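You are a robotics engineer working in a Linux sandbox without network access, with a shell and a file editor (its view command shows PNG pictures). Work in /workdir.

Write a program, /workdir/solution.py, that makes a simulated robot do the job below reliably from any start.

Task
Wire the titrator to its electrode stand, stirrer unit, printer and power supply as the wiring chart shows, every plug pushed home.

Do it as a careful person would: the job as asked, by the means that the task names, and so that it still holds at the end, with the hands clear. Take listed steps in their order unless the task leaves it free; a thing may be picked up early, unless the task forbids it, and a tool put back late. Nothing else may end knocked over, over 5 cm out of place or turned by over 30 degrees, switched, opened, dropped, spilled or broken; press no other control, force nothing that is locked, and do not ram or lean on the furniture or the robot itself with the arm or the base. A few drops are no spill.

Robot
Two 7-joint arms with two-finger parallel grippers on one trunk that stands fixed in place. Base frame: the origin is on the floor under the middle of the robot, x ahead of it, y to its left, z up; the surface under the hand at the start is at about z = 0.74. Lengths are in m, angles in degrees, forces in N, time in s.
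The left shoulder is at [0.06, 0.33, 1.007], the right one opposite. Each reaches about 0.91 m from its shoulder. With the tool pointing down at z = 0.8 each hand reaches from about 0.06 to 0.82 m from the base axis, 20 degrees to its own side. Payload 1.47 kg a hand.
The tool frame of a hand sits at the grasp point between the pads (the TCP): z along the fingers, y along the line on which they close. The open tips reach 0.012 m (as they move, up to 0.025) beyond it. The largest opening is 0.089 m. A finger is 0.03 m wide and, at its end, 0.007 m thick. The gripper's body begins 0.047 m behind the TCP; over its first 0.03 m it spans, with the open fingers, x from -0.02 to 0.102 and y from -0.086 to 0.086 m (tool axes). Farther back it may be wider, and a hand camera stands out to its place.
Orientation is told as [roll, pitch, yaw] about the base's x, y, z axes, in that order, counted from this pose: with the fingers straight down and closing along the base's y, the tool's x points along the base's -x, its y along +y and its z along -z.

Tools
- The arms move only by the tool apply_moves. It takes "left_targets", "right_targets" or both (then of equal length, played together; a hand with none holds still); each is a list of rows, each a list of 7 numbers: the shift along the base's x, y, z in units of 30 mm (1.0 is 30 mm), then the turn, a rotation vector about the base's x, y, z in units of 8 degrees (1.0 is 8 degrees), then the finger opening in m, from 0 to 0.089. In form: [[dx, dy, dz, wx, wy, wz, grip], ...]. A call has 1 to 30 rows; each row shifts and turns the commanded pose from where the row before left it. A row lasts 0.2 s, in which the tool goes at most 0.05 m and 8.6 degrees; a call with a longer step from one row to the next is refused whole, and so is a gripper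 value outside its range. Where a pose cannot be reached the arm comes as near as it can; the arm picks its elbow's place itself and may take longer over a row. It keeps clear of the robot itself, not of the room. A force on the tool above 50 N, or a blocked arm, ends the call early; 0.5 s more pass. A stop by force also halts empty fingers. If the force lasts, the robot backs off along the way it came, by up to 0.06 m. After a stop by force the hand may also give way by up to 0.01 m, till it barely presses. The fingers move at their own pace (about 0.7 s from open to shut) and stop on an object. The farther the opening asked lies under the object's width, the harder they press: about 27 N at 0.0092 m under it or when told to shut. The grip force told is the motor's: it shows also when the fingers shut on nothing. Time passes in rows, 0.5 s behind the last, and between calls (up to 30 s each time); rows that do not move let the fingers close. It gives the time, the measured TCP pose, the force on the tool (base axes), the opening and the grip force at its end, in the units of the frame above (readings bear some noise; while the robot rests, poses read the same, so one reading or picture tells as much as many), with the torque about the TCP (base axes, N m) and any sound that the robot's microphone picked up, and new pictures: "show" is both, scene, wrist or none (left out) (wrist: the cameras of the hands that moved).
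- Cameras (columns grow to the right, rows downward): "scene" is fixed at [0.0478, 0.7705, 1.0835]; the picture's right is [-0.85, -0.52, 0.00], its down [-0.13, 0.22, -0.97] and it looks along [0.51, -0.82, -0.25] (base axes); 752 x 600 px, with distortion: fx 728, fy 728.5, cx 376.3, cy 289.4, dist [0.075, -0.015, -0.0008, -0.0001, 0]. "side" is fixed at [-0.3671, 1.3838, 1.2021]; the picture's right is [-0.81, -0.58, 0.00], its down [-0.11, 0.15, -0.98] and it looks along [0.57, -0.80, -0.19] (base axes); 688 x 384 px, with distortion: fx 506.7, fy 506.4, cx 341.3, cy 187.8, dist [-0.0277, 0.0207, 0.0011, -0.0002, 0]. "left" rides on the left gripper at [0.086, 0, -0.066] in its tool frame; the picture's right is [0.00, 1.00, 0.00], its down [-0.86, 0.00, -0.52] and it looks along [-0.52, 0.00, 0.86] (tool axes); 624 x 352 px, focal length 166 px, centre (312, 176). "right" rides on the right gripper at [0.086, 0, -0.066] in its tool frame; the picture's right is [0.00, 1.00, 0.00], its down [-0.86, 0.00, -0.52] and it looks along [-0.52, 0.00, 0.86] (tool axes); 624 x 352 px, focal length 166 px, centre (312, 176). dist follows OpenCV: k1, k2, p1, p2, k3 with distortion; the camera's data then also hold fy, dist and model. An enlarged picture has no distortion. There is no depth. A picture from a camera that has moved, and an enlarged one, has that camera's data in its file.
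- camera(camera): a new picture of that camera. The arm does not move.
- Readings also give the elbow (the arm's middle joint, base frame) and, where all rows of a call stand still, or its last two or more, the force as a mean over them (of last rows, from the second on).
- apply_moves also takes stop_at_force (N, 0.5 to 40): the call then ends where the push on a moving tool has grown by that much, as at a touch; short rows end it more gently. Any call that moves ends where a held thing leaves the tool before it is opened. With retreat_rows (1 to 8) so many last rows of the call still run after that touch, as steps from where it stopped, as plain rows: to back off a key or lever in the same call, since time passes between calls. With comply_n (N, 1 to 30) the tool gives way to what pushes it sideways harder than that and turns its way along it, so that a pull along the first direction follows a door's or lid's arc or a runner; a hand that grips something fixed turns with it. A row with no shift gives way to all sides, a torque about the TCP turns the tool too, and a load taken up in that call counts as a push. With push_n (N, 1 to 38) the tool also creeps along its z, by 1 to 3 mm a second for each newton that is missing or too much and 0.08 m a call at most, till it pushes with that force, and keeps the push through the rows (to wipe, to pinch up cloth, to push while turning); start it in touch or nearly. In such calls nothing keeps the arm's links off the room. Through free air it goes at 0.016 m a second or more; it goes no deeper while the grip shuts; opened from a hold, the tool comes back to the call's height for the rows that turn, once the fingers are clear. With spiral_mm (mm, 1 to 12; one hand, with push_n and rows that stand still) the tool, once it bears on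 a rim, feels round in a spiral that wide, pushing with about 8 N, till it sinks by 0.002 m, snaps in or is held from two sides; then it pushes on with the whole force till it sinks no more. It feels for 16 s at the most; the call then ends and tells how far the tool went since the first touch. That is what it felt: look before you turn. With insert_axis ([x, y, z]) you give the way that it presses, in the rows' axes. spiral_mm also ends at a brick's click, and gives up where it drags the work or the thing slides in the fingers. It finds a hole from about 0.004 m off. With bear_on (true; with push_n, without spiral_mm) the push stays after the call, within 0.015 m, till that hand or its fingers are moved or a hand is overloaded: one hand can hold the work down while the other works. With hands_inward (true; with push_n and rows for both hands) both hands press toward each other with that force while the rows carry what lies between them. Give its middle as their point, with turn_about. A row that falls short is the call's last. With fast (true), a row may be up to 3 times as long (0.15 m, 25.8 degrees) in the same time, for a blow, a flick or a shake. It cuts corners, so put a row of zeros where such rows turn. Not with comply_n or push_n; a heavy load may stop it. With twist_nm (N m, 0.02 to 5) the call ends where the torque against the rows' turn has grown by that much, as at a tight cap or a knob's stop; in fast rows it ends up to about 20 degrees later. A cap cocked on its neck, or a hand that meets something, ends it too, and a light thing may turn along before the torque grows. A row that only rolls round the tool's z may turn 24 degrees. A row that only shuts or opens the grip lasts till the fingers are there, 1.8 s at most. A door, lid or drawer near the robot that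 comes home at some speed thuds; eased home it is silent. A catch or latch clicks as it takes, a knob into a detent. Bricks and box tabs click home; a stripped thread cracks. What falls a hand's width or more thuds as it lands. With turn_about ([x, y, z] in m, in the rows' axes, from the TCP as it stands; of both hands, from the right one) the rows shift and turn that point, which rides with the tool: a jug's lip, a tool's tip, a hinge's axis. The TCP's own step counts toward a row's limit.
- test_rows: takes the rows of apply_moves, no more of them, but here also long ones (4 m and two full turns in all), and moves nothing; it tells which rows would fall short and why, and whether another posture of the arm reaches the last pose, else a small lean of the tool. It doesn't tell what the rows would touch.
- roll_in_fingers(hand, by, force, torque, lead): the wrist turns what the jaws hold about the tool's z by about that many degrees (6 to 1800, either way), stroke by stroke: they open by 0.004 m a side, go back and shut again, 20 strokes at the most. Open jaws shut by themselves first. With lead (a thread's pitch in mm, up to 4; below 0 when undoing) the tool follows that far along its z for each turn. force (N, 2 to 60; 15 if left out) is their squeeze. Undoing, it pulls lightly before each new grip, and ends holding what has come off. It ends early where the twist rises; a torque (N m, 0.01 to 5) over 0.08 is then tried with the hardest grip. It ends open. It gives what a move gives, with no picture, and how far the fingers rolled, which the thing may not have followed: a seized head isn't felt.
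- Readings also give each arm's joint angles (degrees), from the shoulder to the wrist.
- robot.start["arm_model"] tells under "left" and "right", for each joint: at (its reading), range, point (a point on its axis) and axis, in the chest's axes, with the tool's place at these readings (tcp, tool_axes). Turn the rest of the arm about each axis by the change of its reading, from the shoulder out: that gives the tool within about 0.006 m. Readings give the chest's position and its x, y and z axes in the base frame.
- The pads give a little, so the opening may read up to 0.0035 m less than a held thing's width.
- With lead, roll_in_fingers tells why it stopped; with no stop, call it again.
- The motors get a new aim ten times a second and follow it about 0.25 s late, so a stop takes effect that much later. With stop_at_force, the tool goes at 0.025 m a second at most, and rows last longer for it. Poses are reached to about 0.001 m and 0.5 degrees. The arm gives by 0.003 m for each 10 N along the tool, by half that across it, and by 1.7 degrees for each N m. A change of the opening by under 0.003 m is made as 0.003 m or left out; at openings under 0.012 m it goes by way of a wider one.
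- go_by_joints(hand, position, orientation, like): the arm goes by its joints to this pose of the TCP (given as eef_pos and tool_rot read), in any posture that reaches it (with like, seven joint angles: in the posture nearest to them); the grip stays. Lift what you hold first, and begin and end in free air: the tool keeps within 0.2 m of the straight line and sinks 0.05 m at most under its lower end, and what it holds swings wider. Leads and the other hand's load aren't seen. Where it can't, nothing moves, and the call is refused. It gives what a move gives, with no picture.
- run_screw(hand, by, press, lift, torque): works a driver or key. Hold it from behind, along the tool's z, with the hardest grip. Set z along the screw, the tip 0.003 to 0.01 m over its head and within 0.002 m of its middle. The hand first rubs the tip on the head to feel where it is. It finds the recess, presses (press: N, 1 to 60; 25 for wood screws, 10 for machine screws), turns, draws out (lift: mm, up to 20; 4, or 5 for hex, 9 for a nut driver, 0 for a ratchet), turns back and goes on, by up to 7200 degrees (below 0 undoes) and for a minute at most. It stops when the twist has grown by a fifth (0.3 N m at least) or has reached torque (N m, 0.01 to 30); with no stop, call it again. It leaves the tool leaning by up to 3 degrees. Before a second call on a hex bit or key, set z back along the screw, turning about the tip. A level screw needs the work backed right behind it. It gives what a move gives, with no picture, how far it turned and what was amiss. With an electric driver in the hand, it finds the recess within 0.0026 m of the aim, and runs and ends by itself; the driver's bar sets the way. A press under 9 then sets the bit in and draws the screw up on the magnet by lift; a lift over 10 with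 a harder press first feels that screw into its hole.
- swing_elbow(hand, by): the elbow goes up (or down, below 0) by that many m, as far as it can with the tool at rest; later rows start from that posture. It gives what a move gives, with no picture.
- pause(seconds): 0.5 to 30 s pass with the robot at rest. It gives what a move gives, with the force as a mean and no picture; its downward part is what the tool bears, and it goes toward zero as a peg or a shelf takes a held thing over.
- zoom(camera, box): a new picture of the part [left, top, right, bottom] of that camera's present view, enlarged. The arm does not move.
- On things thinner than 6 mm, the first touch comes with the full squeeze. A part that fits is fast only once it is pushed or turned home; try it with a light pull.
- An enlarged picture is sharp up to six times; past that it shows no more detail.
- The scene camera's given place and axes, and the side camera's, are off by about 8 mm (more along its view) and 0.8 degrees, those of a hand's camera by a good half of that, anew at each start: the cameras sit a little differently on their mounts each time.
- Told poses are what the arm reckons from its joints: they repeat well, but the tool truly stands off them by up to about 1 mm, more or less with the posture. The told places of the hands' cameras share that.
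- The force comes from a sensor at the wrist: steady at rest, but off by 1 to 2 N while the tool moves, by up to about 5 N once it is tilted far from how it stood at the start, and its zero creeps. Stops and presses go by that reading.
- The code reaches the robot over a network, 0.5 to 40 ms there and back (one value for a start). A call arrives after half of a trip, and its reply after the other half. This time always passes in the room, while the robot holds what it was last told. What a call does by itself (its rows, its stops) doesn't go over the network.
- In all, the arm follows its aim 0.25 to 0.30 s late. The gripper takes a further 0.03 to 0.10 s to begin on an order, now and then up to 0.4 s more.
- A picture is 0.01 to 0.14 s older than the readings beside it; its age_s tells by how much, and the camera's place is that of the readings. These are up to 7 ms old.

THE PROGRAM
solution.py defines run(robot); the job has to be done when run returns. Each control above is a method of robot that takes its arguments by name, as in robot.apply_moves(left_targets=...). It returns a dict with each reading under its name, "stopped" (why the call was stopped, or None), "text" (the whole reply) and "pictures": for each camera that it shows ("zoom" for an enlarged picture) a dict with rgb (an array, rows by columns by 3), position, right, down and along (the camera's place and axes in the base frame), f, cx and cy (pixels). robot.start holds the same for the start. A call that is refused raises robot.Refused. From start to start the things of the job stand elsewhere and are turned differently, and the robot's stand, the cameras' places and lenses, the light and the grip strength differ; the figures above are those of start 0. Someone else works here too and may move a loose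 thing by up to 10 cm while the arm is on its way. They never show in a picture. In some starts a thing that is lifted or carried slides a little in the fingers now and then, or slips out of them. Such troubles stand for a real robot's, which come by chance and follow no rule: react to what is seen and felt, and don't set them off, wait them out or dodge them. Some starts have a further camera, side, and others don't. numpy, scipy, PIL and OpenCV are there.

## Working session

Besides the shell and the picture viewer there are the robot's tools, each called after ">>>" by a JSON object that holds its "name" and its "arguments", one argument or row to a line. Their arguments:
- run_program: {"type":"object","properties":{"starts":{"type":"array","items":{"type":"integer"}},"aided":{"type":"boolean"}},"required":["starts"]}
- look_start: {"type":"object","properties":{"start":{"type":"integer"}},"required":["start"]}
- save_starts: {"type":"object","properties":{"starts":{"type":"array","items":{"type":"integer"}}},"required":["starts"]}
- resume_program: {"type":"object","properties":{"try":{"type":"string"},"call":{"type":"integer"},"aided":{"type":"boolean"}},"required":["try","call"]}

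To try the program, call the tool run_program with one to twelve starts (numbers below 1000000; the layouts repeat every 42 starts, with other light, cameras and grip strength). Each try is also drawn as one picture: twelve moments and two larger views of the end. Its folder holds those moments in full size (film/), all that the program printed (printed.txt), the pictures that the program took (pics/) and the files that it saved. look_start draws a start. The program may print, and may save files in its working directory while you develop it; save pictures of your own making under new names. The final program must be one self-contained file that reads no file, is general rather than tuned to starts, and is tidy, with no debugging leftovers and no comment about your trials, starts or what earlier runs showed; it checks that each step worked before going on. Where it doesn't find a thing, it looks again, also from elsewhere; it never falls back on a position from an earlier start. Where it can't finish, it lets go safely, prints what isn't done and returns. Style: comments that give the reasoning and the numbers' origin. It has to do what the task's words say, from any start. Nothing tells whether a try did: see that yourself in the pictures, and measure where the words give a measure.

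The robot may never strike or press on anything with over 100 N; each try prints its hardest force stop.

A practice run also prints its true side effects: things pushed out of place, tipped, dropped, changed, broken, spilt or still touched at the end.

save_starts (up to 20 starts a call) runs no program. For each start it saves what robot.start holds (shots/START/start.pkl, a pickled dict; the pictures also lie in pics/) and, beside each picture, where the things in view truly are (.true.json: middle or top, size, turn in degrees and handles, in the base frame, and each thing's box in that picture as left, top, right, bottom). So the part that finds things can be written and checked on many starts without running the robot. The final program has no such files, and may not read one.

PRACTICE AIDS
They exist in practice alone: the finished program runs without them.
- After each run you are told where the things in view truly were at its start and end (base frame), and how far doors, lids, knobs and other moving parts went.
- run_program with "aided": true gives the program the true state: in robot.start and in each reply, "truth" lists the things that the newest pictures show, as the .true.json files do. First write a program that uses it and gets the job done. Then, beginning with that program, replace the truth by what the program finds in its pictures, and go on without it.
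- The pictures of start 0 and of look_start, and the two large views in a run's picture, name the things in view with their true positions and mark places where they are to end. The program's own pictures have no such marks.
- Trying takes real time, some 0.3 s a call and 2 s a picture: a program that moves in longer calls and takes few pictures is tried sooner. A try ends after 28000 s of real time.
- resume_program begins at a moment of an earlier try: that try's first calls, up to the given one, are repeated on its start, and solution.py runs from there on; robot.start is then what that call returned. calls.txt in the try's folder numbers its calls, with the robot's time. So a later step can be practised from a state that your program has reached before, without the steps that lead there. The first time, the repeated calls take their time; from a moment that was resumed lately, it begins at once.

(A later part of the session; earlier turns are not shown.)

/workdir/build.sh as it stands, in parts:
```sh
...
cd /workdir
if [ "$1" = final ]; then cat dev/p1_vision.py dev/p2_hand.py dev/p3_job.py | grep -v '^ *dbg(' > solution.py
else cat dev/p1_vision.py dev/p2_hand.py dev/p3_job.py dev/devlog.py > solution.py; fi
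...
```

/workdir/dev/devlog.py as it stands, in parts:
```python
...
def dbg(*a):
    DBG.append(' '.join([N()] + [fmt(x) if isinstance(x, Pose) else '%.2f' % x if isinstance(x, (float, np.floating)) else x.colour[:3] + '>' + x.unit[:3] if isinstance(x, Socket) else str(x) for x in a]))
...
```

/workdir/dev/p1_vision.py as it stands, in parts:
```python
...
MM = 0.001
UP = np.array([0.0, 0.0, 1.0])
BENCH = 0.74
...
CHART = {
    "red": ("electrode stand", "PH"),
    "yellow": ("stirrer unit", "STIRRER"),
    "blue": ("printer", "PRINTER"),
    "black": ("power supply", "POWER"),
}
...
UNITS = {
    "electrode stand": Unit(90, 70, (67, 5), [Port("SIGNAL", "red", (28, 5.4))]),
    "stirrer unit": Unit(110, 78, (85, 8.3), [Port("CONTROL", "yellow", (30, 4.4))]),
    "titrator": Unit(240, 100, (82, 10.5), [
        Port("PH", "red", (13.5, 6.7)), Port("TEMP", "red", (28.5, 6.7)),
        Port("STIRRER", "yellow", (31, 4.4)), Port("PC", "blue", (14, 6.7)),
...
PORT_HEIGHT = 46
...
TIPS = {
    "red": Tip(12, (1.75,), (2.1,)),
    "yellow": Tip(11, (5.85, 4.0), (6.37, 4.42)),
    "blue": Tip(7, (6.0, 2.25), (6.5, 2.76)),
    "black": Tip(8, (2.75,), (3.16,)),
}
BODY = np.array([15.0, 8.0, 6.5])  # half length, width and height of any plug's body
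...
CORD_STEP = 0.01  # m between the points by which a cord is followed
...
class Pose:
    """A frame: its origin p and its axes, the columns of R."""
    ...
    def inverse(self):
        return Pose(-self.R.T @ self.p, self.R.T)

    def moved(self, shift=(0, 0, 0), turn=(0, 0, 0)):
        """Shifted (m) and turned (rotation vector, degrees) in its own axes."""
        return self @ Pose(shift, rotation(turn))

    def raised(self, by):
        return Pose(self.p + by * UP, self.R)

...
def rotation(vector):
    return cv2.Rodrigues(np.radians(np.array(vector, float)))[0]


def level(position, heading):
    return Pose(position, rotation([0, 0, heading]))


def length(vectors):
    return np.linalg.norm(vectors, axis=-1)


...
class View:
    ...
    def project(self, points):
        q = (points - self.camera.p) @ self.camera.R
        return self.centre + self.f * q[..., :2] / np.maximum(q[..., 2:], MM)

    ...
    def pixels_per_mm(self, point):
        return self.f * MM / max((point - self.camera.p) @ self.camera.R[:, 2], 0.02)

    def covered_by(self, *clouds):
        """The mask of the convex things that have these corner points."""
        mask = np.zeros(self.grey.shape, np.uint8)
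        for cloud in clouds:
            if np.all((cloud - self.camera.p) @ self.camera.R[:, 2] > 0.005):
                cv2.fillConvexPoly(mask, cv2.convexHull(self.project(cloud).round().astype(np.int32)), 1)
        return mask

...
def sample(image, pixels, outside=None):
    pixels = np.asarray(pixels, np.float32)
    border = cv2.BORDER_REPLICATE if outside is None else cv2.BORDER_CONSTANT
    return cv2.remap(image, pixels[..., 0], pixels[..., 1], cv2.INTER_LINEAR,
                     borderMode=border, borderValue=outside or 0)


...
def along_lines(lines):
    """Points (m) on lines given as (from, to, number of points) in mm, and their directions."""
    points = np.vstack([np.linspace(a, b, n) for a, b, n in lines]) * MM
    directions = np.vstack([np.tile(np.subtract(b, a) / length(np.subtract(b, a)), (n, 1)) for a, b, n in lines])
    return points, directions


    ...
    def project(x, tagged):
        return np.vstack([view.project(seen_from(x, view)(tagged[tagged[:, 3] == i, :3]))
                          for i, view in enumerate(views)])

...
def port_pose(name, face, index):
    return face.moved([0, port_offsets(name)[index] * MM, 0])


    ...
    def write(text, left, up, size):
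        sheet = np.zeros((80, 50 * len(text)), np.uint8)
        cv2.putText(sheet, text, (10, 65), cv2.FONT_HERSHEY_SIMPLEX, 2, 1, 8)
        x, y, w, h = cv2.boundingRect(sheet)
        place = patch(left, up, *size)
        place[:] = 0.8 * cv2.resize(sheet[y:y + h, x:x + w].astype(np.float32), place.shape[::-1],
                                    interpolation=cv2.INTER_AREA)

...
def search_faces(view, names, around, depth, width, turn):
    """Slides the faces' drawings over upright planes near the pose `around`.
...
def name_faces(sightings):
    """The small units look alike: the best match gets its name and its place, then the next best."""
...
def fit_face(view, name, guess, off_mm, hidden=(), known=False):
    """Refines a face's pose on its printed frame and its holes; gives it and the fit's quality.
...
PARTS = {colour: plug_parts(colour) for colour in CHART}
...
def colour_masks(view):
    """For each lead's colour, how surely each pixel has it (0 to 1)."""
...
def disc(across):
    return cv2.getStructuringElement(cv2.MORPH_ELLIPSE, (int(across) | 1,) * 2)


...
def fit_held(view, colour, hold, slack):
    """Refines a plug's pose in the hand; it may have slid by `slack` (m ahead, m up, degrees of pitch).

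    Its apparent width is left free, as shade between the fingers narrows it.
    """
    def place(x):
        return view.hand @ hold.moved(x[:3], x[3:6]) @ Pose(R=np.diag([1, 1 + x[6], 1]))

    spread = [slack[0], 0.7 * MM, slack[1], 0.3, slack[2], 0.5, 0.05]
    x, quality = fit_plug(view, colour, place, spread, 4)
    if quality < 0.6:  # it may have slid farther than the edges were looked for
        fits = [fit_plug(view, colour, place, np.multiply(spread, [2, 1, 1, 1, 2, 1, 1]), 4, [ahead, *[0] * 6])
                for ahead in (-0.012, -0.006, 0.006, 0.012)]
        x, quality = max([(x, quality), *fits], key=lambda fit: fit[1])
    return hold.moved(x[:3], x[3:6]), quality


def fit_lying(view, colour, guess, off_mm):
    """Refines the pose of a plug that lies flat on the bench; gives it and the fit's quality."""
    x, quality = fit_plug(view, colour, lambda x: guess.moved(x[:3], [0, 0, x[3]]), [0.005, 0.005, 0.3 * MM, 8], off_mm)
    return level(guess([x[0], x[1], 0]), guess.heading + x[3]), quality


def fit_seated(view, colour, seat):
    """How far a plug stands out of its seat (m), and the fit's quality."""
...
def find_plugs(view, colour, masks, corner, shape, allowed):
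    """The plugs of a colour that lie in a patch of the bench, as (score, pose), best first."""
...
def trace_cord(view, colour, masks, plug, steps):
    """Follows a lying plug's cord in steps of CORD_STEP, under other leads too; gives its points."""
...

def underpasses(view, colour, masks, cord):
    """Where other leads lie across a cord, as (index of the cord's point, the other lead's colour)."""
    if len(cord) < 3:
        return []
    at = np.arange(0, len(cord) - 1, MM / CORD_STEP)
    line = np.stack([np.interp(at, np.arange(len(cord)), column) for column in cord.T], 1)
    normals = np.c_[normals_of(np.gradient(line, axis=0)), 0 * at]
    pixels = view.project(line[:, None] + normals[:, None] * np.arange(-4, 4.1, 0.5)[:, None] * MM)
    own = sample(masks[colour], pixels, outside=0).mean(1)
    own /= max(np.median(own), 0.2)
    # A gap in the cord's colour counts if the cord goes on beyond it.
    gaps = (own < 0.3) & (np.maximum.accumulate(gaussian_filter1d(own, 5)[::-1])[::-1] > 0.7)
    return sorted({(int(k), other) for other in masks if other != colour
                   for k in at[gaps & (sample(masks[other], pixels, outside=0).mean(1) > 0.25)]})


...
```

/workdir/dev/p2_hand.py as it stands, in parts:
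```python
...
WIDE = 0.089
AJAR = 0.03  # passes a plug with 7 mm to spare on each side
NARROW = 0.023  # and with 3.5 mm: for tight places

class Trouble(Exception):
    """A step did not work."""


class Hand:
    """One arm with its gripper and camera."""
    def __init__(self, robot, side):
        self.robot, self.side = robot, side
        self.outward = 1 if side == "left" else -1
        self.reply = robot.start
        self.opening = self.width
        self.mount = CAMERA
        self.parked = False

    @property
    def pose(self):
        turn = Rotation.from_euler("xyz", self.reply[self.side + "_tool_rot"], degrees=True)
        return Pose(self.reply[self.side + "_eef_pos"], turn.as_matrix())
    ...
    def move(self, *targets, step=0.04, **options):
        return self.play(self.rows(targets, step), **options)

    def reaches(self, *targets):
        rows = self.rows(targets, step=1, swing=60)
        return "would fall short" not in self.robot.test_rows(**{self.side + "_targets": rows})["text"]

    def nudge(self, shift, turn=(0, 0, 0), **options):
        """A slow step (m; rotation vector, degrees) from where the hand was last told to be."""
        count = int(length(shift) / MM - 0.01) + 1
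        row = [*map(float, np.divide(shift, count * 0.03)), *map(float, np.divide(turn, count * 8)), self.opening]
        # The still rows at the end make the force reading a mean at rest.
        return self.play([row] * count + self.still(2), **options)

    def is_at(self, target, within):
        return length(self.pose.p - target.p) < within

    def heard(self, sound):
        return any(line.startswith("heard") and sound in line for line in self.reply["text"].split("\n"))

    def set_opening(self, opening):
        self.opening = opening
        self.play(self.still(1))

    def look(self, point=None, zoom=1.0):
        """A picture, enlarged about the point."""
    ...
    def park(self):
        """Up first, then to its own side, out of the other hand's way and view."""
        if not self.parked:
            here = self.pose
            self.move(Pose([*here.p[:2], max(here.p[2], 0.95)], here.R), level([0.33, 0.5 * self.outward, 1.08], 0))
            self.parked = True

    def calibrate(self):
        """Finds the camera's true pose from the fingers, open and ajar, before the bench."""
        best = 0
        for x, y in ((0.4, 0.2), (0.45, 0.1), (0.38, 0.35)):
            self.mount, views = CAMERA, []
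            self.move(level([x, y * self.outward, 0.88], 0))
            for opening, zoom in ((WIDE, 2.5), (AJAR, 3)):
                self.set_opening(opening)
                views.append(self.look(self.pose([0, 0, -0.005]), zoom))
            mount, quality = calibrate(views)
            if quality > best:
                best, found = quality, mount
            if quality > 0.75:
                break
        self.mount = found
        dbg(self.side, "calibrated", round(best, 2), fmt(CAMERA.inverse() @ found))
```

View /workdir/v/m1.png

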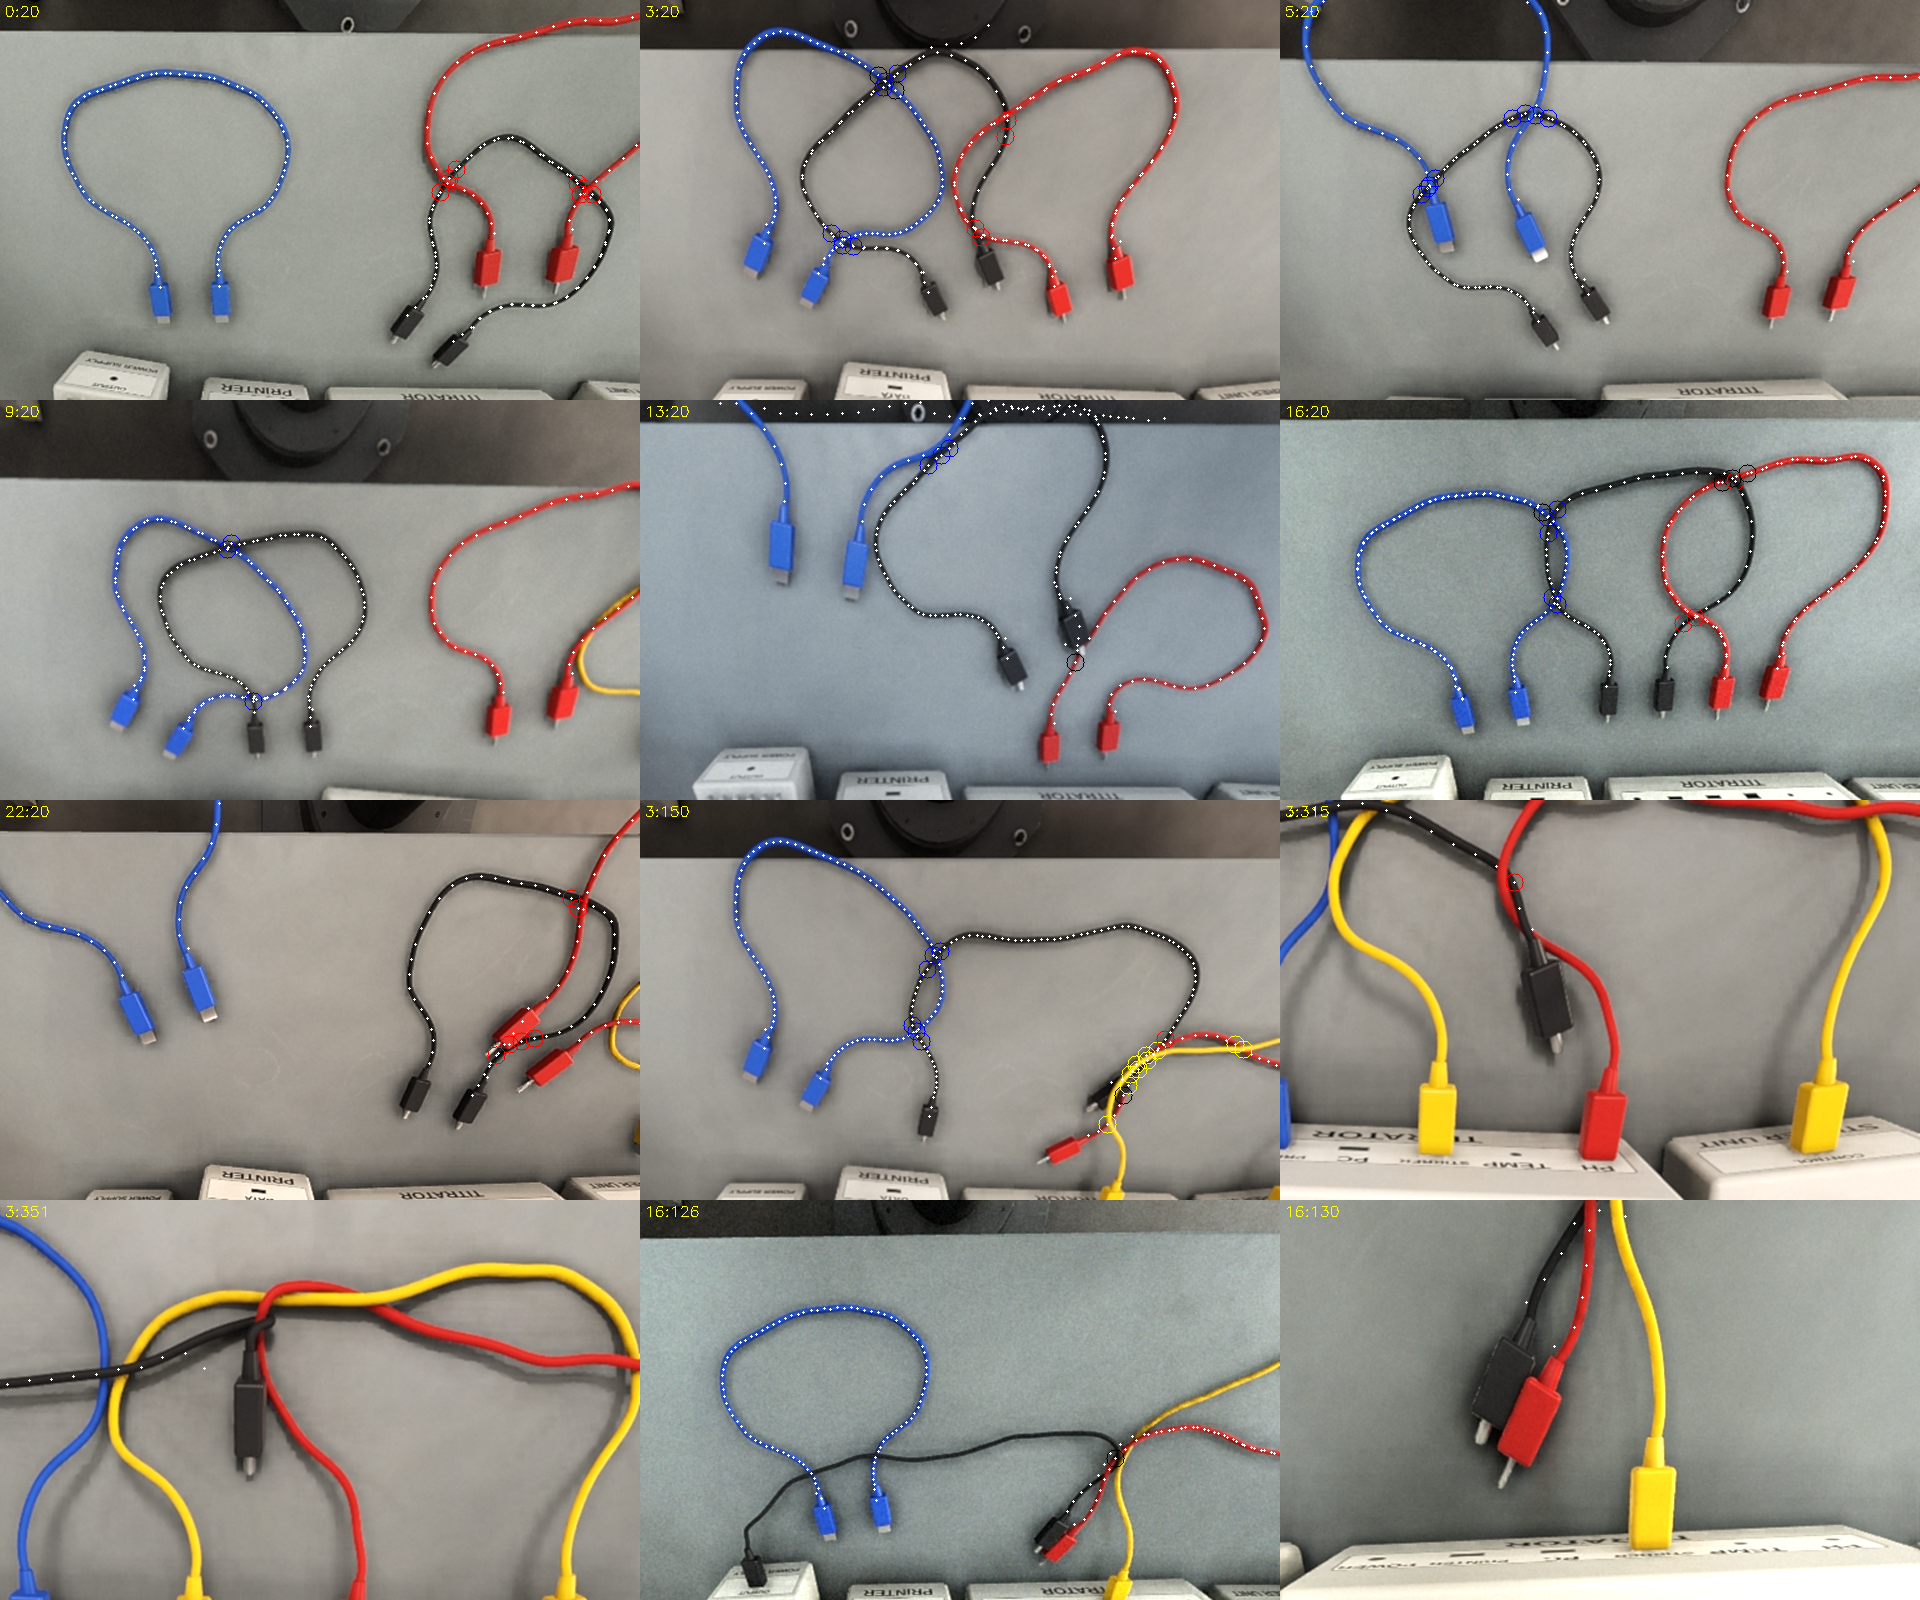

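```bash
cd /workdir && cp dev/p3_job.py dev/p3_job_011.py && cp dev/p1_vision.py dev/p1_vision_011.py && python3 - <<'E'
s=open('dev/p1_vision.py').read()
i=s.index('def underpasses')
s=s[:i]+'''def leads_along(view, colour, masks, cord):
    """For each point of a cord, the other leads that touch or cross it on the way to the next."""
    met = []
    for here, there in zip(cord, cord[1:]):
        across = np.cross(UP, there - here) * np.linspace(-0.3, 0.3, 7)[:, None]
        pixels = view.project(np.linspace(here, there, 10)[:, None] + across)
        # A cord that crosses squarely covers 0.4 of such a step.
        met.append({other for other, mask in masks.items()
                    if other != colour and sample(mask, pixels, outside=0).mean() > 0.12})
    return met


# What else lies round a plug: a point on the bench for each square mm of it. Cords
# can be pushed aside; what is `solid` (other plugs, loose or seated) cannot.
Clutter = namedtuple("Clutter", "all solid")


def clutter_round(view, colour, masks, plug, cord):
    """The clutter within 0.25 m of a plug that is seen from above, without the given part of its cord."""
    xs, ys = np.meshgrid(*[np.arange(-250, 251)] * 2, indexing="ij")
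    points = plug(np.stack([xs, ys, np.ones(xs.shape)], -1) * MM)
    pixels = view.project(points)
    # The dark shadow within 3 mm of the plug and its cord doesn't count either.
    own = view.covered_by(*map(plug, PARTS[colour]))
    scale = view.pixels_per_mm(plug.p)
    cv2.polylines(own, [view.project(cord).round().astype(np.int32)], False, 1, int(4 * scale))
    own = cv2.dilate(own, disc(6 * scale))
    others = sum(mask * (1 - own) if other in (colour, "black") else mask for other, mask in masks.items())
    flat = (sample(others, pixels, outside=0) > 0.5).astype(np.uint8)
    return Clutter(*(points[cv2.morphologyEx(flat, cv2.MORPH_OPEN, disc(width)) > 0] for width in (3, 11)))
'''
s=s.replace('''    Its apparent width is left free, as shade between the fingers narrows it.
    """
    def place(x):
        return view.hand @ hold.moved(x[:3], x[3:6]) @ Pose(R=np.diag([1, 1 + x[6], 1]))
''','''    Its apparent width is left free, as shade between the fingers narrows it.
    """
    roll = rotation([90 if view.opening < (BODY[1] + BODY[2]) * MM else 0, 0, 0])  # held on its side

    def place(x):
        return view.hand @ hold.moved(x[:3], x[3:6]) @ Pose(R=np.diag([1, 1 + x[6], 1]) @ roll)
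''')
open('dev/p1_vision.py','w').write(s)

s=open('dev/p2_hand.py').read()
s=s.replace('''

class Trouble(Exception):''','''
# The wrist's last joint has its stop where the hand points along the forearm. From this
# posture, elbow out, the hand turns a good half turn outward but only 30 to 75 degrees
# inward; with every other joint mirrored it is the other way round.
POSTURE = np.array([40, -30, -40, 125, -20, 80, -120])
MIRRORED = np.array([-1, 1, -1, 1, -1, 1, -1])


class Trouble(Exception):''')
s=s.replace('''        self.parked = False

    @property
    def pose(self):''','''        self.parked = False
        self.turns_inward = None

    @property
    def pose(self):''')
s=s.replace('''    def calibrate(self):''','''    def wind(self, inward):
        """Takes the posture from which the hand turns far inward, or outward."""
        if self.turns_inward != inward:
            self.park()
            self.reply = self.robot.go_by_joints(hand=self.side, position=self.pose.p.tolist(), orientation=[0, 0, 0],
                                                 like=(POSTURE * (MIRRORED if inward else 1)).tolist())
            self.turns_inward = inward
            dbg(self.side, "wound", inward, np.round(self.reply[self.side + "_joint angles"]), self.reply["stopped"])

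    def calibrate(self):''')
open('dev/p2_hand.py','w').write(s)
E
cat > dev/p3_job.py <<'E'


# ---------------------------------------------------------------- the order of the work

Socket = namedtuple("Socket", "colour unit index")
SOCKETS = [Socket(colour, name, index) for colour, (unit, port) in CHART.items()
           for name, index in ((unit, 0), ("titrator", [p.name for p in UNITS["titrator"].ports].index(port)))]
CORD = 0.43  # a cord's length

# A plug on the bench: its pose, the points of its cord as far as that could be
# followed, and the leads that the cord meets at each.
Loose = namedtuple("Loose", "pose cord meets")


def partner(socket):
    return next(other for other in SOCKETS if other.colour == socket.colour and other != socket)


def cord_between(first, second):
    """About how the stiff cord runs, seen from above: the curve of its length that leaves both plugs straight."""
    t = np.linspace(0, 1, 40)[:, None]
    weights = np.hstack([(1 - t) ** 3, 3 * t * (1 - t) ** 2, 3 * t ** 2 * (1 - t), t ** 3])
    for handle in np.arange(0.04, 0.4, 0.01):
        curve = weights @ np.array([first([-0.025, 0, 0]), first([-handle, 0, 0]),
                                    second([-handle, 0, 0]), second([-0.025, 0, 0])])[:, :2]
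        if length(np.diff(curve, axis=0)).sum() > CORD:
            break
    return curve


def best_order(loose, seats):
    """The order for the loose plugs in which moved cords get least in the way of plugs still to be taken.

    For each socket, `loose` gives its plug on the bench and `seats` that plug's pose when it is home.
    """
    @lru_cache(maxsize=None)
    def covers(socket, partner_lies, target):
        other = partner(socket)
        # Only a cord's first half is foreseeable from this end; it hangs highest there, too.
        curve = cord_between(seats[socket], loose[other].pose if partner_lies else seats[other])[:20]
        return np.max(np.exp(-(length(curve - loose[target].pose.p[:2]) / 0.03) ** 2) * np.linspace(1, 0.5, 20))

    @lru_cache(maxsize=None)
    def disturbs(socket, other):
        if other.colour == socket.colour:
            # Carried past its partner, a plug lays the cord across that one and twists it.
            outward = np.sign(seats[socket].p[1] - seats[other].p[1])
            return 2 * np.clip((0.05 - outward * (seats[socket].p - loose[other].pose.p)[1]) / 0.05, 0, 1.5)
        # A loop that is drawn away sweeps along a plug that lies in it, or whose cord soon enters it.
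        loop = loose[socket].cord[:, :2].astype(np.float32)
        inside = [np.exp(-k / 8) for k, point in enumerate([loose[other].pose.p, *loose[other].cord[:10]])
                  if cv2.pointPolygonTest(loop, tuple(point[:2]), False) > 0]
        way = abs(seats[socket].p[1] - loose[socket].pose.p[1])
        return 1.5 * max(inside, default=0) * min(0.3 + way / 0.2, 1)

    def risk(socket, left):
        return (sum(covers(moved, partner(moved) in left, socket) for moved in loose if moved not in left)
                + sum(covers(moved, False, socket) for moved in SOCKETS
                      if moved not in loose and partner(moved) in loose and partner(moved) not in left)
                + sum(disturbs(socket, other) for other in left - {socket}))

    @lru_cache(maxsize=None)
    def cheapest(left):
        options = [(risk(socket, left) + cheapest(left - {socket})[0], [socket] + cheapest(left - {socket})[1])
                   for socket in sorted(left)]
        return min(options, default=(0.0, []))

    dbg("plan", cheapest(frozenset(loose))[0], *[s.colour[:3] + ">" + s.unit[:3] for s in cheapest(frozenset(loose))[1]])
    return cheapest(frozenset(loose))[1]


# ---------------------------------------------------------------- getting at a plug

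# The hand on a plug, in the plug's frame. The fingers' front edges stay 9 mm
# behind the plug's shoulder, and their ends 2 mm over the bench.
GRIP = Pose([-0.009, 0, 0.0205])
FINGERS = 0.025  # how far the fingers' ends reach below the hand
OVER_CORDS = 0.0025  # this much higher, the fingers clear a cord that lies flat
OVER_PLUGS = 0.0125  # and this much, a plug

# Where the fingers come down, from their place on the plug, and how far open. They
# then slide into place, and so push aside any cord that lies across the plug.
Entry = namedtuple("Entry", "ahead left opening")
ENTRIES = [Entry(ahead * MM, left * MM, opening) for opening in (AJAR, NARROW)
           for ahead, left in ((0, 0), (-12, 0), (-24, 0), (-36, 0), (-48, 0), (12, 0), (24, 0), (36, 0),
                               (0, 32), (0, -32))]


def under_fingers(points, pose, opening, spare=0.003):
    """How many of the points lie under or between the fingers (30 by 7 mm) of a hand at that pose."""
    away = np.abs(pose.inverse()(points))
    return np.sum((away[:, 0] < 0.015 + spare) & (away[:, 1] < opening / 2 + 0.007 + spare))


class Hemmed(Trouble):
    """The fingers cannot get at a plug where it lies."""


# ---------------------------------------------------------------- the job

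STIFFNESS = 2500  # N/m: what it takes to bend the arm, as measured in pushing
PUSH_LIMIT = 38  # N: plugs take up to 30, and rub in their ports
TUG_LIMIT = 5  # N: a seated plug comes out at 8
CARRY_HEIGHT = 0.11  # takes a plug and the fingers over the top of every housing


class Job:
    def __init__(self, robot):
        self.left, self.right = self.hands = Hand(robot, "left"), Hand(robot, "right")
        self.faces = {}  # where each unit's face was last seen
        self.loose = {}  # for each empty socket, where its plug was last seen
        self.done = set()
        self.failures = Counter()
        self.entries_tried = Counter()
        self.mistaken = []  # places that looked like a plug only from afar

    def port(self, socket):
        """A port's pose, level: where a plug's shoulder ends up."""
        pose = port_pose(socket.unit, self.faces[socket.unit], socket.index)
        return level(pose.p, pose.heading)

    def seat(self, socket):
        return self.port(socket).moved([-BODY[0] * MM, 0, 0])

    def hands_for(self, socket):
        """Both hands; first the one on the side of the titrator where this lead's unit stands."""
        on_left = self.faces[CHART[socket.colour][0]].p[1] > self.faces["titrator"].p[1]
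        return self.hands if on_left else self.hands[::-1]

    def take_turn(self, hand, inward=False):
        (self.right if hand is self.left else self.left).park()
        hand.wind(inward)

    def hand_for(self, socket, pose):
        """Makes ready a hand whose wrist can turn to that pose on the bench."""
        for inward in (False, True):
            for hand in self.hands_for(socket):
                way = hand.outward * (-1 if inward else 1)
                # Wound inward, an arm is at ease only on its own side; else it reaches well across.
                if pose.heading * way > -80 and pose.p[1] * hand.outward > (0.15 if inward else -0.25):
                    self.take_turn(hand, inward)
                    if hand.reaches(pose.raised(0.15), pose, pose.moved(turn=[0, 0, -5 * way])):
                        return hand
        raise Hemmed(f"the {socket.colour} plug is out of reach")

    def room_before(self, point):
        """How far a point lies in front of the unit that is nearest to it sideways, and that unit."""
        local = {name: face.inverse()(point) for name, face in self.faces.items()}
        nearest = min(local, key=lambda name: abs(local[name][1]) - UNITS[name].width * MM / 2)
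        return -local[nearest][0], UNITS[nearest]

    def on_open_bench(self, point):
        # Nearer to a unit is its shadow; the bench's front edge is 0.28 m from the units.
        return 0.012 < self.room_before(point)[0] and self.faces["titrator"].p[0] - point[0] < 0.27

    def clear_of_units(self, pose):
        """Whether the fingers and the gripper's body have room at that pose."""
        outline = along_lines([((16, -24, -24), (16, 24, -24), 3), ((-16, -24, -24), (-16, 24, -24), 3),
                               ((20, -66, 47), (20, 66, 47), 9), ((-20, -66, 47), (-20, 66, 47), 2),
                               ((-102, -35, 47), (-102, 35, 47), 3)])[0]
        for point in pose(outline):
            room, unit = self.room_before(point)
            if room < 0.004 and point[2] < BENCH + (unit.height + 3) * MM:
                return False
        return True

    # ------------------------------------------------------------ looking round

    def survey(self):
        """Calibrates the hands' cameras and finds the units."""
        sightings = []
        for attempt, (x, y, z) in enumerate(((0.38, 0.17, 0.92), (0.33, 0.3, 0.94), (0.43, 0.1, 0.95))):
            for hand in self.hands:
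                self.take_turn(hand)
                if attempt == 0:
                    hand.calibrate()
                hand.opening = WIDE
                hand.move(level([x, y * hand.outward, z], 0).moved(turn=[0, -35, 0]))
                for aside in (0, 0.3):
                    spot = level([x + 0.19, (y + aside) * hand.outward, BENCH + PORT_HEIGHT * MM], 0)
                    sightings += search_faces(hand.look(spot.p, 2), list(UNITS), spot, 0.16, 0.25, 21)
            named = name_faces(sightings)
            self.faces = {name: sighting.pose for name, sighting in named.items()}
            dbg("survey", *[x for n, s in named.items() for x in (n[:3], s.score, s.pose)])
            if len(named) == len(UNITS):
                return
        raise Trouble("not found: " + ", ".join(set(UNITS) - set(self.faces)))

    def plugs_in(self, view, colour, masks, middle, reach):
        """The plugs of a colour that lie within `reach` of a point, as (score, pose), best first."""
        size = int(2 * reach / MM)
        return find_plugs(view, colour, masks, middle[:2] - reach, (size, size), self.on_open_bench)

    def follow(self, view, colour, masks, pose):
        cord = trace_cord(view, colour, masks, pose, 45)
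        meets = leads_along(view, colour, masks, cord)
        # Beyond the bench, the dark floor looks like the black lead.
        return Loose(pose, cord, [met if self.on_open_bench(point) else set() for point, met in zip(cord, meets)])

    def look_for_plugs(self, shift):
        """Each hand looks down on its half of the bench, for the plugs of the empty sockets."""
        middle = self.faces["titrator"].p
        found = {colour: [] for colour in CHART}
        for hand in sorted(self.hands, key=lambda hand: hand.parked):
            hand.opening = AJAR
            hand.wind(False)
            hand.move(level([middle[0] - 0.13 + shift[0], middle[1] + (0.2 + shift[1]) * hand.outward, 1.0], 0))
            # The upper part of the picture, short of the fingers, shows the bench from the front edge to the units.
            view = hand.look(hand.pose([-0.12, 0, -0.26]), 1.7)
            masks = colour_masks(view)
            for colour in CHART:
                for score, pose in self.plugs_in(view, colour, masks, view.hand.p, 0.4):
                    # Of two pictures of a plug, the one that sees it more from above counts.
                    score -= 0.2 * max(abs(pose.p[1] - view.camera.p[1]) - 0.2, 0) / 0.15
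                    score -= 0.15 * sum(c == colour and length(pose.p - p) < 0.015 for c, p in self.mistaken)
                    found[colour].append((score, self.follow(view, colour, masks, pose)))
        before, self.loose = self.loose, {}
        for colour, candidates in found.items():
            plugs = []
            for score, plug in sorted(candidates, key=lambda candidate: -candidate[0]):
                if score > 0.45 and all(length(plug.pose.p - other.pose.p) > 0.02 for other in plugs):
                    plugs.append(plug)
            dbg("  plugs", colour, *[x for s, p in sorted(candidates, key=lambda c: -c[0])[:4] if s > 0.4 for x in (s, p.pose, len(p.cord))])
            empty = sorted((s for s in SOCKETS if s.colour == colour and s not in self.done),
                           key=lambda s: self.port(s).p[1])
            plugs = plugs[:len(empty)]
            if len(plugs) == 1:
                empty.sort(key=lambda s: length((before[s].pose if s in before else self.port(s)).p - plugs[0].pose.p))
            # The left plug goes to the left socket: crossed over, the stiff cord stands up in a loop.
            leftward = rotation([0, 0, 90]) @ sum((plug.pose.R[:, 0] for plug in plugs), np.array([0.5, 0, 0]))
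            self.loose.update(zip(empty, sorted(plugs, key=lambda plug: plug.pose.p @ leftward)))

    def look_down_on(self, hand, point, zoom):
        """A picture from straight above a point, where nothing is displaced by its height."""
        hand.opening = AJAR
        hand.move(level([point[0] - hand.mount.p[0], point[1], 1.0], 0))
        view = hand.look(point, zoom)
        return view, colour_masks(view)

    def find_face(self, hand, socket, side, move):
        """Moves above and before a port, a little to one side, and finds its unit anew; gives the view."""
        name = socket.unit
        for aside in (0.055 * side, -0.055 * side):
            move(self.port(socket).moved([-0.08, aside, 0.09], [0, -30, 0]))
            face = self.faces[name]
            # The second, wider search is for a unit that someone has moved.
            for zoom, names, reach, turn in ((2.2 if name == "titrator" else 3, [name], 0.03, 12),
                                             (1.4, list(UNITS), 0.12, 30)):
                view = hand.look(face.p, zoom)
                sighting = name_faces(search_faces(view, names, face, reach, reach, turn)).get(name)
                if sighting:
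                    pose, quality = fit_face(view, name, sighting.pose, 2.5)
                    dbg("  face", name, sighting.score, "fit", face.inverse() @ pose, quality)
                    if quality > 0.55:
                        self.faces[name] = pose
                        return view
        raise Trouble(f"the {name} is not to be seen")

    # ------------------------------------------------------------ freeing a plug

    def entangled(self, socket, plug):
        """For how many steps from its plug a cord may be wound round a lead of the titrator's other side.

        Leads can lie linked like the rings of a chain. Those of opposite sides are too
        short to be plugged in so: the second of their two plugs has to be drawn through first.
        """
        others = {s.colour for s in self.done if s.unit == "titrator" and self.hands_for(s) != self.hands_for(socket)}
        steps = [k + 1 for k, met in enumerate(plug.meets[:25]) if met & others]
        return max(steps, default=0) if socket.unit == "titrator" else 0

    def draw_free(self, socket):
        """Pinches a plug's cord where that lies free, and draws the plug away by it."""
        colour, plug = socket.colour, self.loose[socket]
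        hand = self.hands_for(socket)[0]
        self.take_turn(hand)
        view, masks = self.look_down_on(hand, plug.cord[min(self.entangled(socket, plug) + 5, len(plug.cord) - 1)], 2)
        plug = self.follow(view, colour, masks, plug.pose)
        wound = self.entangled(socket, plug)
        clutter = clutter_round(view, colour, masks, plug.pose, plug.cord[:wound + 18])
        pinches = []
        for k in range(wound + 2, min(wound + 15, len(plug.cord) - 1)):
            run = plug.cord[k + 1] - plug.cord[k - 1]
            # Of the two headings along the cord, the one that the wrist turns to.
            heading = ((np.degrees(np.arctan2(run[1], run[0])) * hand.outward + 30) % 180 - 30) * hand.outward
            pose = level([*plug.cord[k, :2], BENCH + FINGERS], heading)
            if self.clear_of_units(pose) and self.on_open_bench(pose.p):
                cost = under_fingers(clutter.all, pose, NARROW) + 4 * k + 60 * self.entries_tried[socket, "cord", k // 3]
                pinches.append((cost, k, pose))
        if not pinches:
            raise Trouble(f"the {colour} cord is not to be got at")
        cost, k, pose = min(pinches)
        self.entries_tried[socket, "cord", k // 3] += 1
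        dbg("DRAW", hand.side, socket, plug.pose, "wound", wound, "at", k, "cost", cost, pose)
        hand.opening = NARROW
        hand.move(pose.raised(0.15), pose.raised(0.06))
        try:
            hand.move(pose.raised(-0.002), step=0.005, stop_at_force=3)
            dbg("  down", pose.inverse() @ hand.pose, bool(hand.reply["stopped"]))
            if hand.is_at(pose, 0.006):
                hand.set_opening(0)
                dbg("  pinched", hand.width * 1e3)
                # On along the cord and away from the units, till the plug (50 mm long) is past the tangle.
                way = (plug.cord[k] - plug.cord[max(wound - 1, 0)]) / (k + 1 - wound) / CORD_STEP + [-0.5, 0, 0]
                goal = hand.pose.p + way / length(way) * min(0.07 + wound * CORD_STEP, 0.14)
                goal[0] = np.clip(goal[0], *(self.faces["titrator"].p[0] - [0.24, 0.1]))
                hand.move(hand.pose.raised(0.012), Pose(goal, pose.R).raised(0.012), Pose(goal, pose.R).raised(0.004),
                          step=0.012, stop_at_force=3)
                dbg("  drawn", hand.pose, hand.width * 1e3, hand.reply["stopped"])
        finally:
            self.let_go(hand)

    # ------------------------------------------------------------ taking a plug

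    def look_closer(self, hand, socket):
        """A loose plug's pose, and the clutter round it."""
        colour, plug = socket.colour, self.loose[socket].pose
        view, masks = self.look_down_on(hand, plug.p, 3)
        for score, guess in self.plugs_in(view, colour, masks, plug.p, 0.04):
            if length(guess.p - plug.p) < 0.02:
                seen, quality = fit_lying(view, colour, guess, 2.5)
                dbg("  above", score, plug.inverse() @ seen, quality)
                if score > 0.45 and quality > 0.3 and abs((plug.inverse() @ seen).heading) < 45:
                    return seen, clutter_round(view, colour, masks, seen, trace_cord(view, colour, masks, seen, 8))
        self.mistaken.append((colour, plug.p))
        raise Trouble(f"the {colour} plug is not where it was seen")

    def choose_entry(self, socket, plug, clutter):
        """The way for the fingers to a plug that is least cluttered; one that has failed counts less."""
        def start(entry):
            return plug.moved([entry.ahead, entry.left, 0]) @ GRIP

        def is_open(entry):
            return all(self.clear_of_units(pose) and under_fingers(clutter.solid, pose, entry.opening, 0) < 20
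                       for pose in (start(entry), plug @ GRIP))

        def cost(entry):
            # A cord right across the fingers' way counts about 200; the simpler of two free ways wins.
            return (under_fingers(clutter.all, start(entry), entry.opening) + 70 * self.entries_tried[socket, entry[:2]]
                    + 500 * abs(entry.ahead) + 1500 * abs(entry.left) + 8 * (entry.opening < AJAR))

        entry = min(filter(is_open, ENTRIES), key=cost, default=None)
        dbg("  entry", entry and np.array(entry) * 1e3, entry and under_fingers(clutter.all, start(entry), entry.opening), "direct", under_fingers(clutter.all, plug @ GRIP, AJAR), "solid", under_fingers(clutter.solid, plug @ GRIP, NARROW, 0))
        if entry is None:
            raise Hemmed(f"there is no room beside the {socket.colour} plug")
        self.entries_tried[socket, entry[:2]] += 1
        return entry

    def hover_over(self, hand, colour, plug):
        """From close by, with the fingers just over any hanging cord: the plug's exact pose."""
        hand.move((plug @ GRIP).raised(0.15))
        hand.move((plug @ GRIP).raised(0.05), step=0.02)
        view = hand.look(plug.p, 3.3)
        seen, quality = fit_lying(view, colour, plug, 7)
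        dbg("  hover", plug.inverse() @ seen, quality)
        if quality > 0.5:
            return seen
        # It may lie tilted or half hidden, and still be there.
        for score, guess in self.plugs_in(view, colour, colour_masks(view), plug.p, 0.04):
            if score > 0.45 and length(guess.p - plug.p) < 0.012:
                return Pose(guess.p, plug.R)
        raise Trouble(f"the {colour} plug has moved")

    def grasp(self, hand, socket):
        """Takes hold of a socket's plug on the bench; gives its pose in the hand."""
        colour = socket.colour
        plug, clutter = self.look_closer(hand, socket)
        entry = self.choose_entry(socket, plug, clutter)
        cluttered = under_fingers(clutter.all, plug @ GRIP, AJAR) > 10
        nose_covered = np.sum(length(clutter.all - plug([0.015, 0, 0])) < 0.016) > 10
        plug = self.hover_over(hand, colour, plug)
        final = (plug @ GRIP).raised(OVER_CORDS * cluttered)
        beside = final.moved([entry.ahead, entry.left, 0])
        hand.opening = entry.opening
        hand.move(beside.raised(0.05))
        sweep = OVER_PLUGS - OVER_CORDS * cluttered if entry.left else 0
        hand.move(beside.raised(sweep), final.raised(sweep), final, step=0.005, stop_at_force=6)
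        dbg("  down", final.inverse() @ hand.pose, bool(hand.reply["stopped"]))
        if not hand.is_at(final, 0.004):
            raise Trouble(f"the fingers met something beside the {colour} plug")
        hand.set_opening(0)
        if not hand.holding:
            raise Trouble(f"the fingers missed the {colour} plug")
        hold = Pose((hand.pose.inverse() @ plug).p * [1, 0, 1])
        if entry.ahead < 0 or nose_covered:
            # Backward along the bench first: that takes the plug's nose out from under the cord.
            self.carry(hand, hand.pose.moved([-0.04, 0, 0.004]))
        return hold

    def carry(self, hand, *targets):
        """Moves with a plug in the hand, and stops if its cord catches or it meets something."""
        for target in targets:
            # A cord that slips off the fingers ends a call, too, with the plug still held.
            while not hand.move(target, step=0.012, stop_at_force=TUG_LIMIT) and hand.holding:
                if "left the tool" not in hand.reply["stopped"]:
                    raise Trouble("the plug or its cord caught on something")
            if not hand.holding:
                raise Trouble("the plug slipped out of the fingers")

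    def lay_down(self, hand, socket, hold):
        """Lays the held plug on the open bench, pointing at the units as far as the wrist turns."""
        here = hand.pose(hold.p)
        goal = self.port(socket)([-0.12, 0, 0])
        spots = [np.array([x, here[1] + y, BENCH + BODY[2] * MM])
                 for x in goal[0] + np.array([-0.02, 0, 0.02]) for y in np.arange(-0.04, 0.041, 0.02)]
        others = [plug.pose.p for other, plug in self.loose.items() if other != socket]
        spot = max(spots, key=lambda p: min([0.05, *(length(p - q) for q in others)]) - 0.1 * length((p - goal)[:2]))
        pose = Pose(spot) @ hold.inverse()
        if hand.pose.p[2] < pose.p[2] + 0.03:
            hand.move(hand.pose.raised(0.03), step=0.012, stop_at_force=TUG_LIMIT)
        hand.move(Pose([*pose.p[:2], hand.pose.p[2]], pose.R), step=0.012, stop_at_force=TUG_LIMIT)
        hand.move(Pose([*hand.pose.p[:2], pose.p[2]], hand.pose.R), step=0.008, stop_at_force=TUG_LIMIT)

    def let_go(self, hand):
        if hand.opening < NARROW:
            hand.set_opening(NARROW)
        hand.move(hand.pose.raised(0.05), step=0.012, stop_at_force=TUG_LIMIT)
        hand.move(Pose([*hand.pose.p[:2], max(hand.pose.p[2], 0.92)], hand.pose.R))

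    # ------------------------------------------------------------ plugging in

    def aim(self, socket, hold, depth):
        """The hand's pose with the plug's tip that deep in its port (before it, if below 0)."""
        reach = (BODY[0] + TIPS[socket.colour].length) * MM
        return self.port(socket).moved([depth - reach, 0, 0]) @ hold.inverse()

    def tip(self, hand, socket, hold):
        """Where the tip's end is, in the port's frame."""
        reach = (BODY[0] + TIPS[socket.colour].length) * MM
        return (self.port(socket).inverse() @ hand.pose @ hold)([reach, 0, 0])

    def check_hold(self, view, colour, hold, slack):
        """The held plug's pose in the hand as a picture shows it, if the plug can be pushed in so."""
        hold, quality = fit_held(view, colour, hold, slack)
        dbg("  hold", view.opening * 1e3, hold, quality)
        # The shoulder has to stand 3 mm out of the fingers, and a third of the body be between them.
        if quality < 0.45 or not 0.003 < hold.p[0] < 0.02:
            raise Trouble(f"the {colour} plug has slid in the fingers")
        return hold

    def line_up(self, hand, socket, hold):
        """Sees plug and port in one picture, so that the camera's errors cancel; gives the new hold."""
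        colour, name = socket.colour, socket.unit
        self.carry(hand, self.aim(socket, hold, -0.025).raised(0.02), self.aim(socket, hold, -0.014))
        view = hand.look(self.port(socket)([-0.014, 0, 0]), 3.5)
        hold = self.check_hold(view, colour, hold, (2 * MM, 2 * MM, 3))
        hidden = [(view.hand @ hold)(part) for part in PARTS[colour]]
        face, quality = fit_face(view, name, self.faces[name], 3.5, hidden, known=True)
        dbg("  lineup face", self.faces[name].inverse() @ face, quality)
        if quality > 0.4:
            self.faces[name] = face
        return hold, quality > 0.4

    def push_home(self, hand, socket, hold):
        """Pushes the plug into its port; tells whether it snapped in."""
        for _ in range(3):
            hand.move(self.aim(socket, hold, -0.004), step=0.004, stop_at_force=TUG_LIMIT)
            if length(self.tip(hand, socket, hold)[1:]) < 0.5 * MM:
                break
        axes, zero, upright = self.port(socket).R, hand.force, self.aim(socket, hold, 0)
        tip = TIPS[socket.colour].length * MM

        def step(ahead):
            # The bent arm strays and tilts, so each step also yields sideways and rights the hand.
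            across = np.clip(0.6 * ((hand.force - zero) @ axes)[1:] / STIFFNESS, -1.5 * MM, 1.5 * MM)
            turn = Rotation.from_matrix(upright.R @ hand.pose.R.T).as_rotvec(degrees=True)
            hand.nudge(axes @ [ahead, *across], np.clip(0.7 * turn, -1, 1))
            dbg("    push", self.tip(hand, socket, hold) * 1e3, (hand.force - zero) @ axes, "SNAP" * hand.heard("snap"))
            return -(hand.force - zero) @ axes[:, 0]

        hand.nudge(axes @ [0.004 + tip, 0, 0], stop_at_force=2.5)
        dbg("  touch", self.tip(hand, socket, hold) * 1e3, (hand.force - zero) @ axes)
        push, rise = 0, 0
        # A light unit slides first, till the rail behind the units holds it.
        while not hand.heard("snap") and hand.holding and push < PUSH_LIMIT and self.tip(hand, socket, hold)[0] < 0.16:
            rise = step(0.004 if rise < 1.5 and push < 25 else 0.002) - push
            push += rise
        snapped = hand.heard("snap")
        if push > 2:
            step(-push / STIFFNESS)
        # Home, the tip reckons 2.5 mm deeper than it is long.
        slid = self.tip(hand, socket, hold)[0] - (tip + 0.0025 if snapped else 0)
        dbg("  pushed", snapped, push, "slid", slid * 1e3)
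        self.faces[socket.unit] = self.faces[socket.unit].moved([max(slid, 0), 0, 0])
        return snapped

    def plug_in(self, hand, socket, hold):
        """Plugs in what the hand has just taken; failing that, lays it where it can be taken properly."""
        colour, other = socket.colour, partner(socket)
        # To the side where its cord trails, the plug and the fingers hide the least of the face.
        side = np.sign((self.loose[other].pose if other in self.loose else self.port(other)).p[1]
                       - self.port(socket).p[1])
        # A round tip also goes in on its side. Any other width means a plug on edge, or a cord pinched too.
        widths = 2 * MM * (BODY[1:] if len(TIPS[colour].section) == 1 else BODY[1:2])
        try:
            dbg("  width", hand.width * 1e3, hold)
            if min(abs(hand.width - widths)) > 0.8 * MM:
                raise Trouble(f"the {colour} plug is not squarely in the fingers")
            if not hand.reaches(hand.pose.raised(CARRY_HEIGHT), self.aim(socket, hold, 0.03)):
                raise Trouble(f"the {colour} plug has to be taken anew")
            self.carry(hand, hand.pose.raised(CARRY_HEIGHT))
            hold = self.check_hold(hand.look(hand.pose(hold([0.005, 0, 0])), 4), colour, hold, (4 * MM, 1 * MM, 2))
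            for _ in range(3):
                self.find_face(hand, socket, side, lambda pose: self.carry(hand, pose))
                hold, seen = self.line_up(hand, socket, hold)
                if seen and self.push_home(hand, socket, hold):
                    self.done.add(socket)
                    return
                hand.move(Pose(hand.pose.p - 0.03 * self.port(socket).R[:, 0], hand.pose.R), step=0.004)
                self.carry(hand, hand.pose.raised(0.03))
            raise Trouble(f"the {colour} plug does not go home")
        finally:
            if hand.holding and socket not in self.done:
                self.lay_down(hand, socket, hold)

    def connect(self, socket):
        """Takes a socket's plug off the bench and plugs it in."""
        plug = self.loose[socket]
        dbg("CONNECT", socket, plug.pose, "failures", self.failures[socket], "wound", self.entangled(socket, plug))
        # The crossing may be a harmless one, so it is given up on after a few tugs.
        if self.failures[socket] % 3 == 2 or self.entangled(socket, plug) and self.failures[socket] < 4:
            raise Hemmed(f"the {socket.colour} plug lies badly")
        hand = self.hand_for(socket, plug.pose @ GRIP)
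        try:
            self.plug_in(hand, socket, self.grasp(hand, socket))
        finally:
            self.let_go(hand)

    # ------------------------------------------------------------ checking

    def inspect(self, socket):
        """Looks whether a socket's plug is home; if it stands part way out, plugs it in anew."""
        hand = self.hands_for(socket)[0]
        self.take_turn(hand)
        for side in (0.5, -0.5):
            hand.opening = WIDE
            view = self.find_face(hand, socket, side, hand.move)
            out, quality = fit_seated(view, socket.colour, self.seat(socket))
            dbg("  inspect", socket, out * 1e3, quality)
            if quality > 0.4:
                break
        self.done.discard(socket)
        # Seated plugs measure up to 1.5 mm out; short of the catch, one stands 4 mm out at least.
        if quality > 0.4 and out < 2.7 * MM:
            self.done.add(socket)
        elif quality > 0.4:
            grip = self.seat(socket).moved([-out, 0, 0]) @ GRIP
            hand.opening = NARROW
            try:
                hand.move(grip.moved([-0.02, 0, 0.07]), grip.raised(0.04), step=0.02)
                if hand.move(grip, step=0.005, stop_at_force=3):
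                    hand.set_opening(0)
                    hand.move(grip.moved([-0.03, 0, 0]), step=0.004)
                    self.plug_in(hand, socket, GRIP.inverse())
            finally:
                self.let_go(hand)

    def work(self):
        self.survey()
        shifts = itertools.cycle([(-0.03, 0.12), (0.04, -0.06), (-0.06, 0.04)])
        shift = (0, 0)
        for _ in range(30):
            self.look_for_plugs(shift)
            shift, socket = (0, 0), None
            try:
                if self.loose:
                    # A plug that is entangled or keeps failing waits: moving the others may free it.
                    order = best_order(self.loose, {s: self.seat(s) for s in SOCKETS})
                    socket = min(order, key=lambda s: (self.failures[s] // 3, self.entangled(s, self.loose[s]) > 0))
                    try:
                        self.connect(socket)
                    except Hemmed:
                        self.draw_free(socket)
                        raise
                if not self.loose or len(self.done) == len(SOCKETS):
                    shift = next(shifts)
                    for socket in sorted(SOCKETS, key=lambda s: (self.hands_for(s)[0].side, self.port(s).p[1])):
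                        self.inspect(socket)
                    if len(self.done) == len(SOCKETS):
                        return
            except Trouble as trouble:
                dbg("TROUBLE", trouble)
                self.failures[socket] += 1


def run(robot):
    job = Job(robot)
    try:
        job.work()
    except (Trouble, robot.Refused) as trouble:
        print("Stopped:", trouble)
    for hand in job.hands:
        hand.park()
    for socket in SOCKETS:
        if socket not in job.done:
            print(f"Not done: the {socket.colour} lead is not plugged into the {socket.unit}.")
E
cat > dev/x2.py <<'E'

_survey = Job.survey
def survey(self):
    _survey(self)
    for socket in sorted(SOCKETS, key=lambda s: (self.hands_for(s)[0].side, self.port(s).p[1])):
        self.inspect(socket)
Job.survey = survey
E
cat dev/p1_vision.py dev/p2_hand.py dev/p3_job.py dev/x2.py dev/devlog.py > solution.py; python3 -c "import solution"
```

```text
(no output)
```

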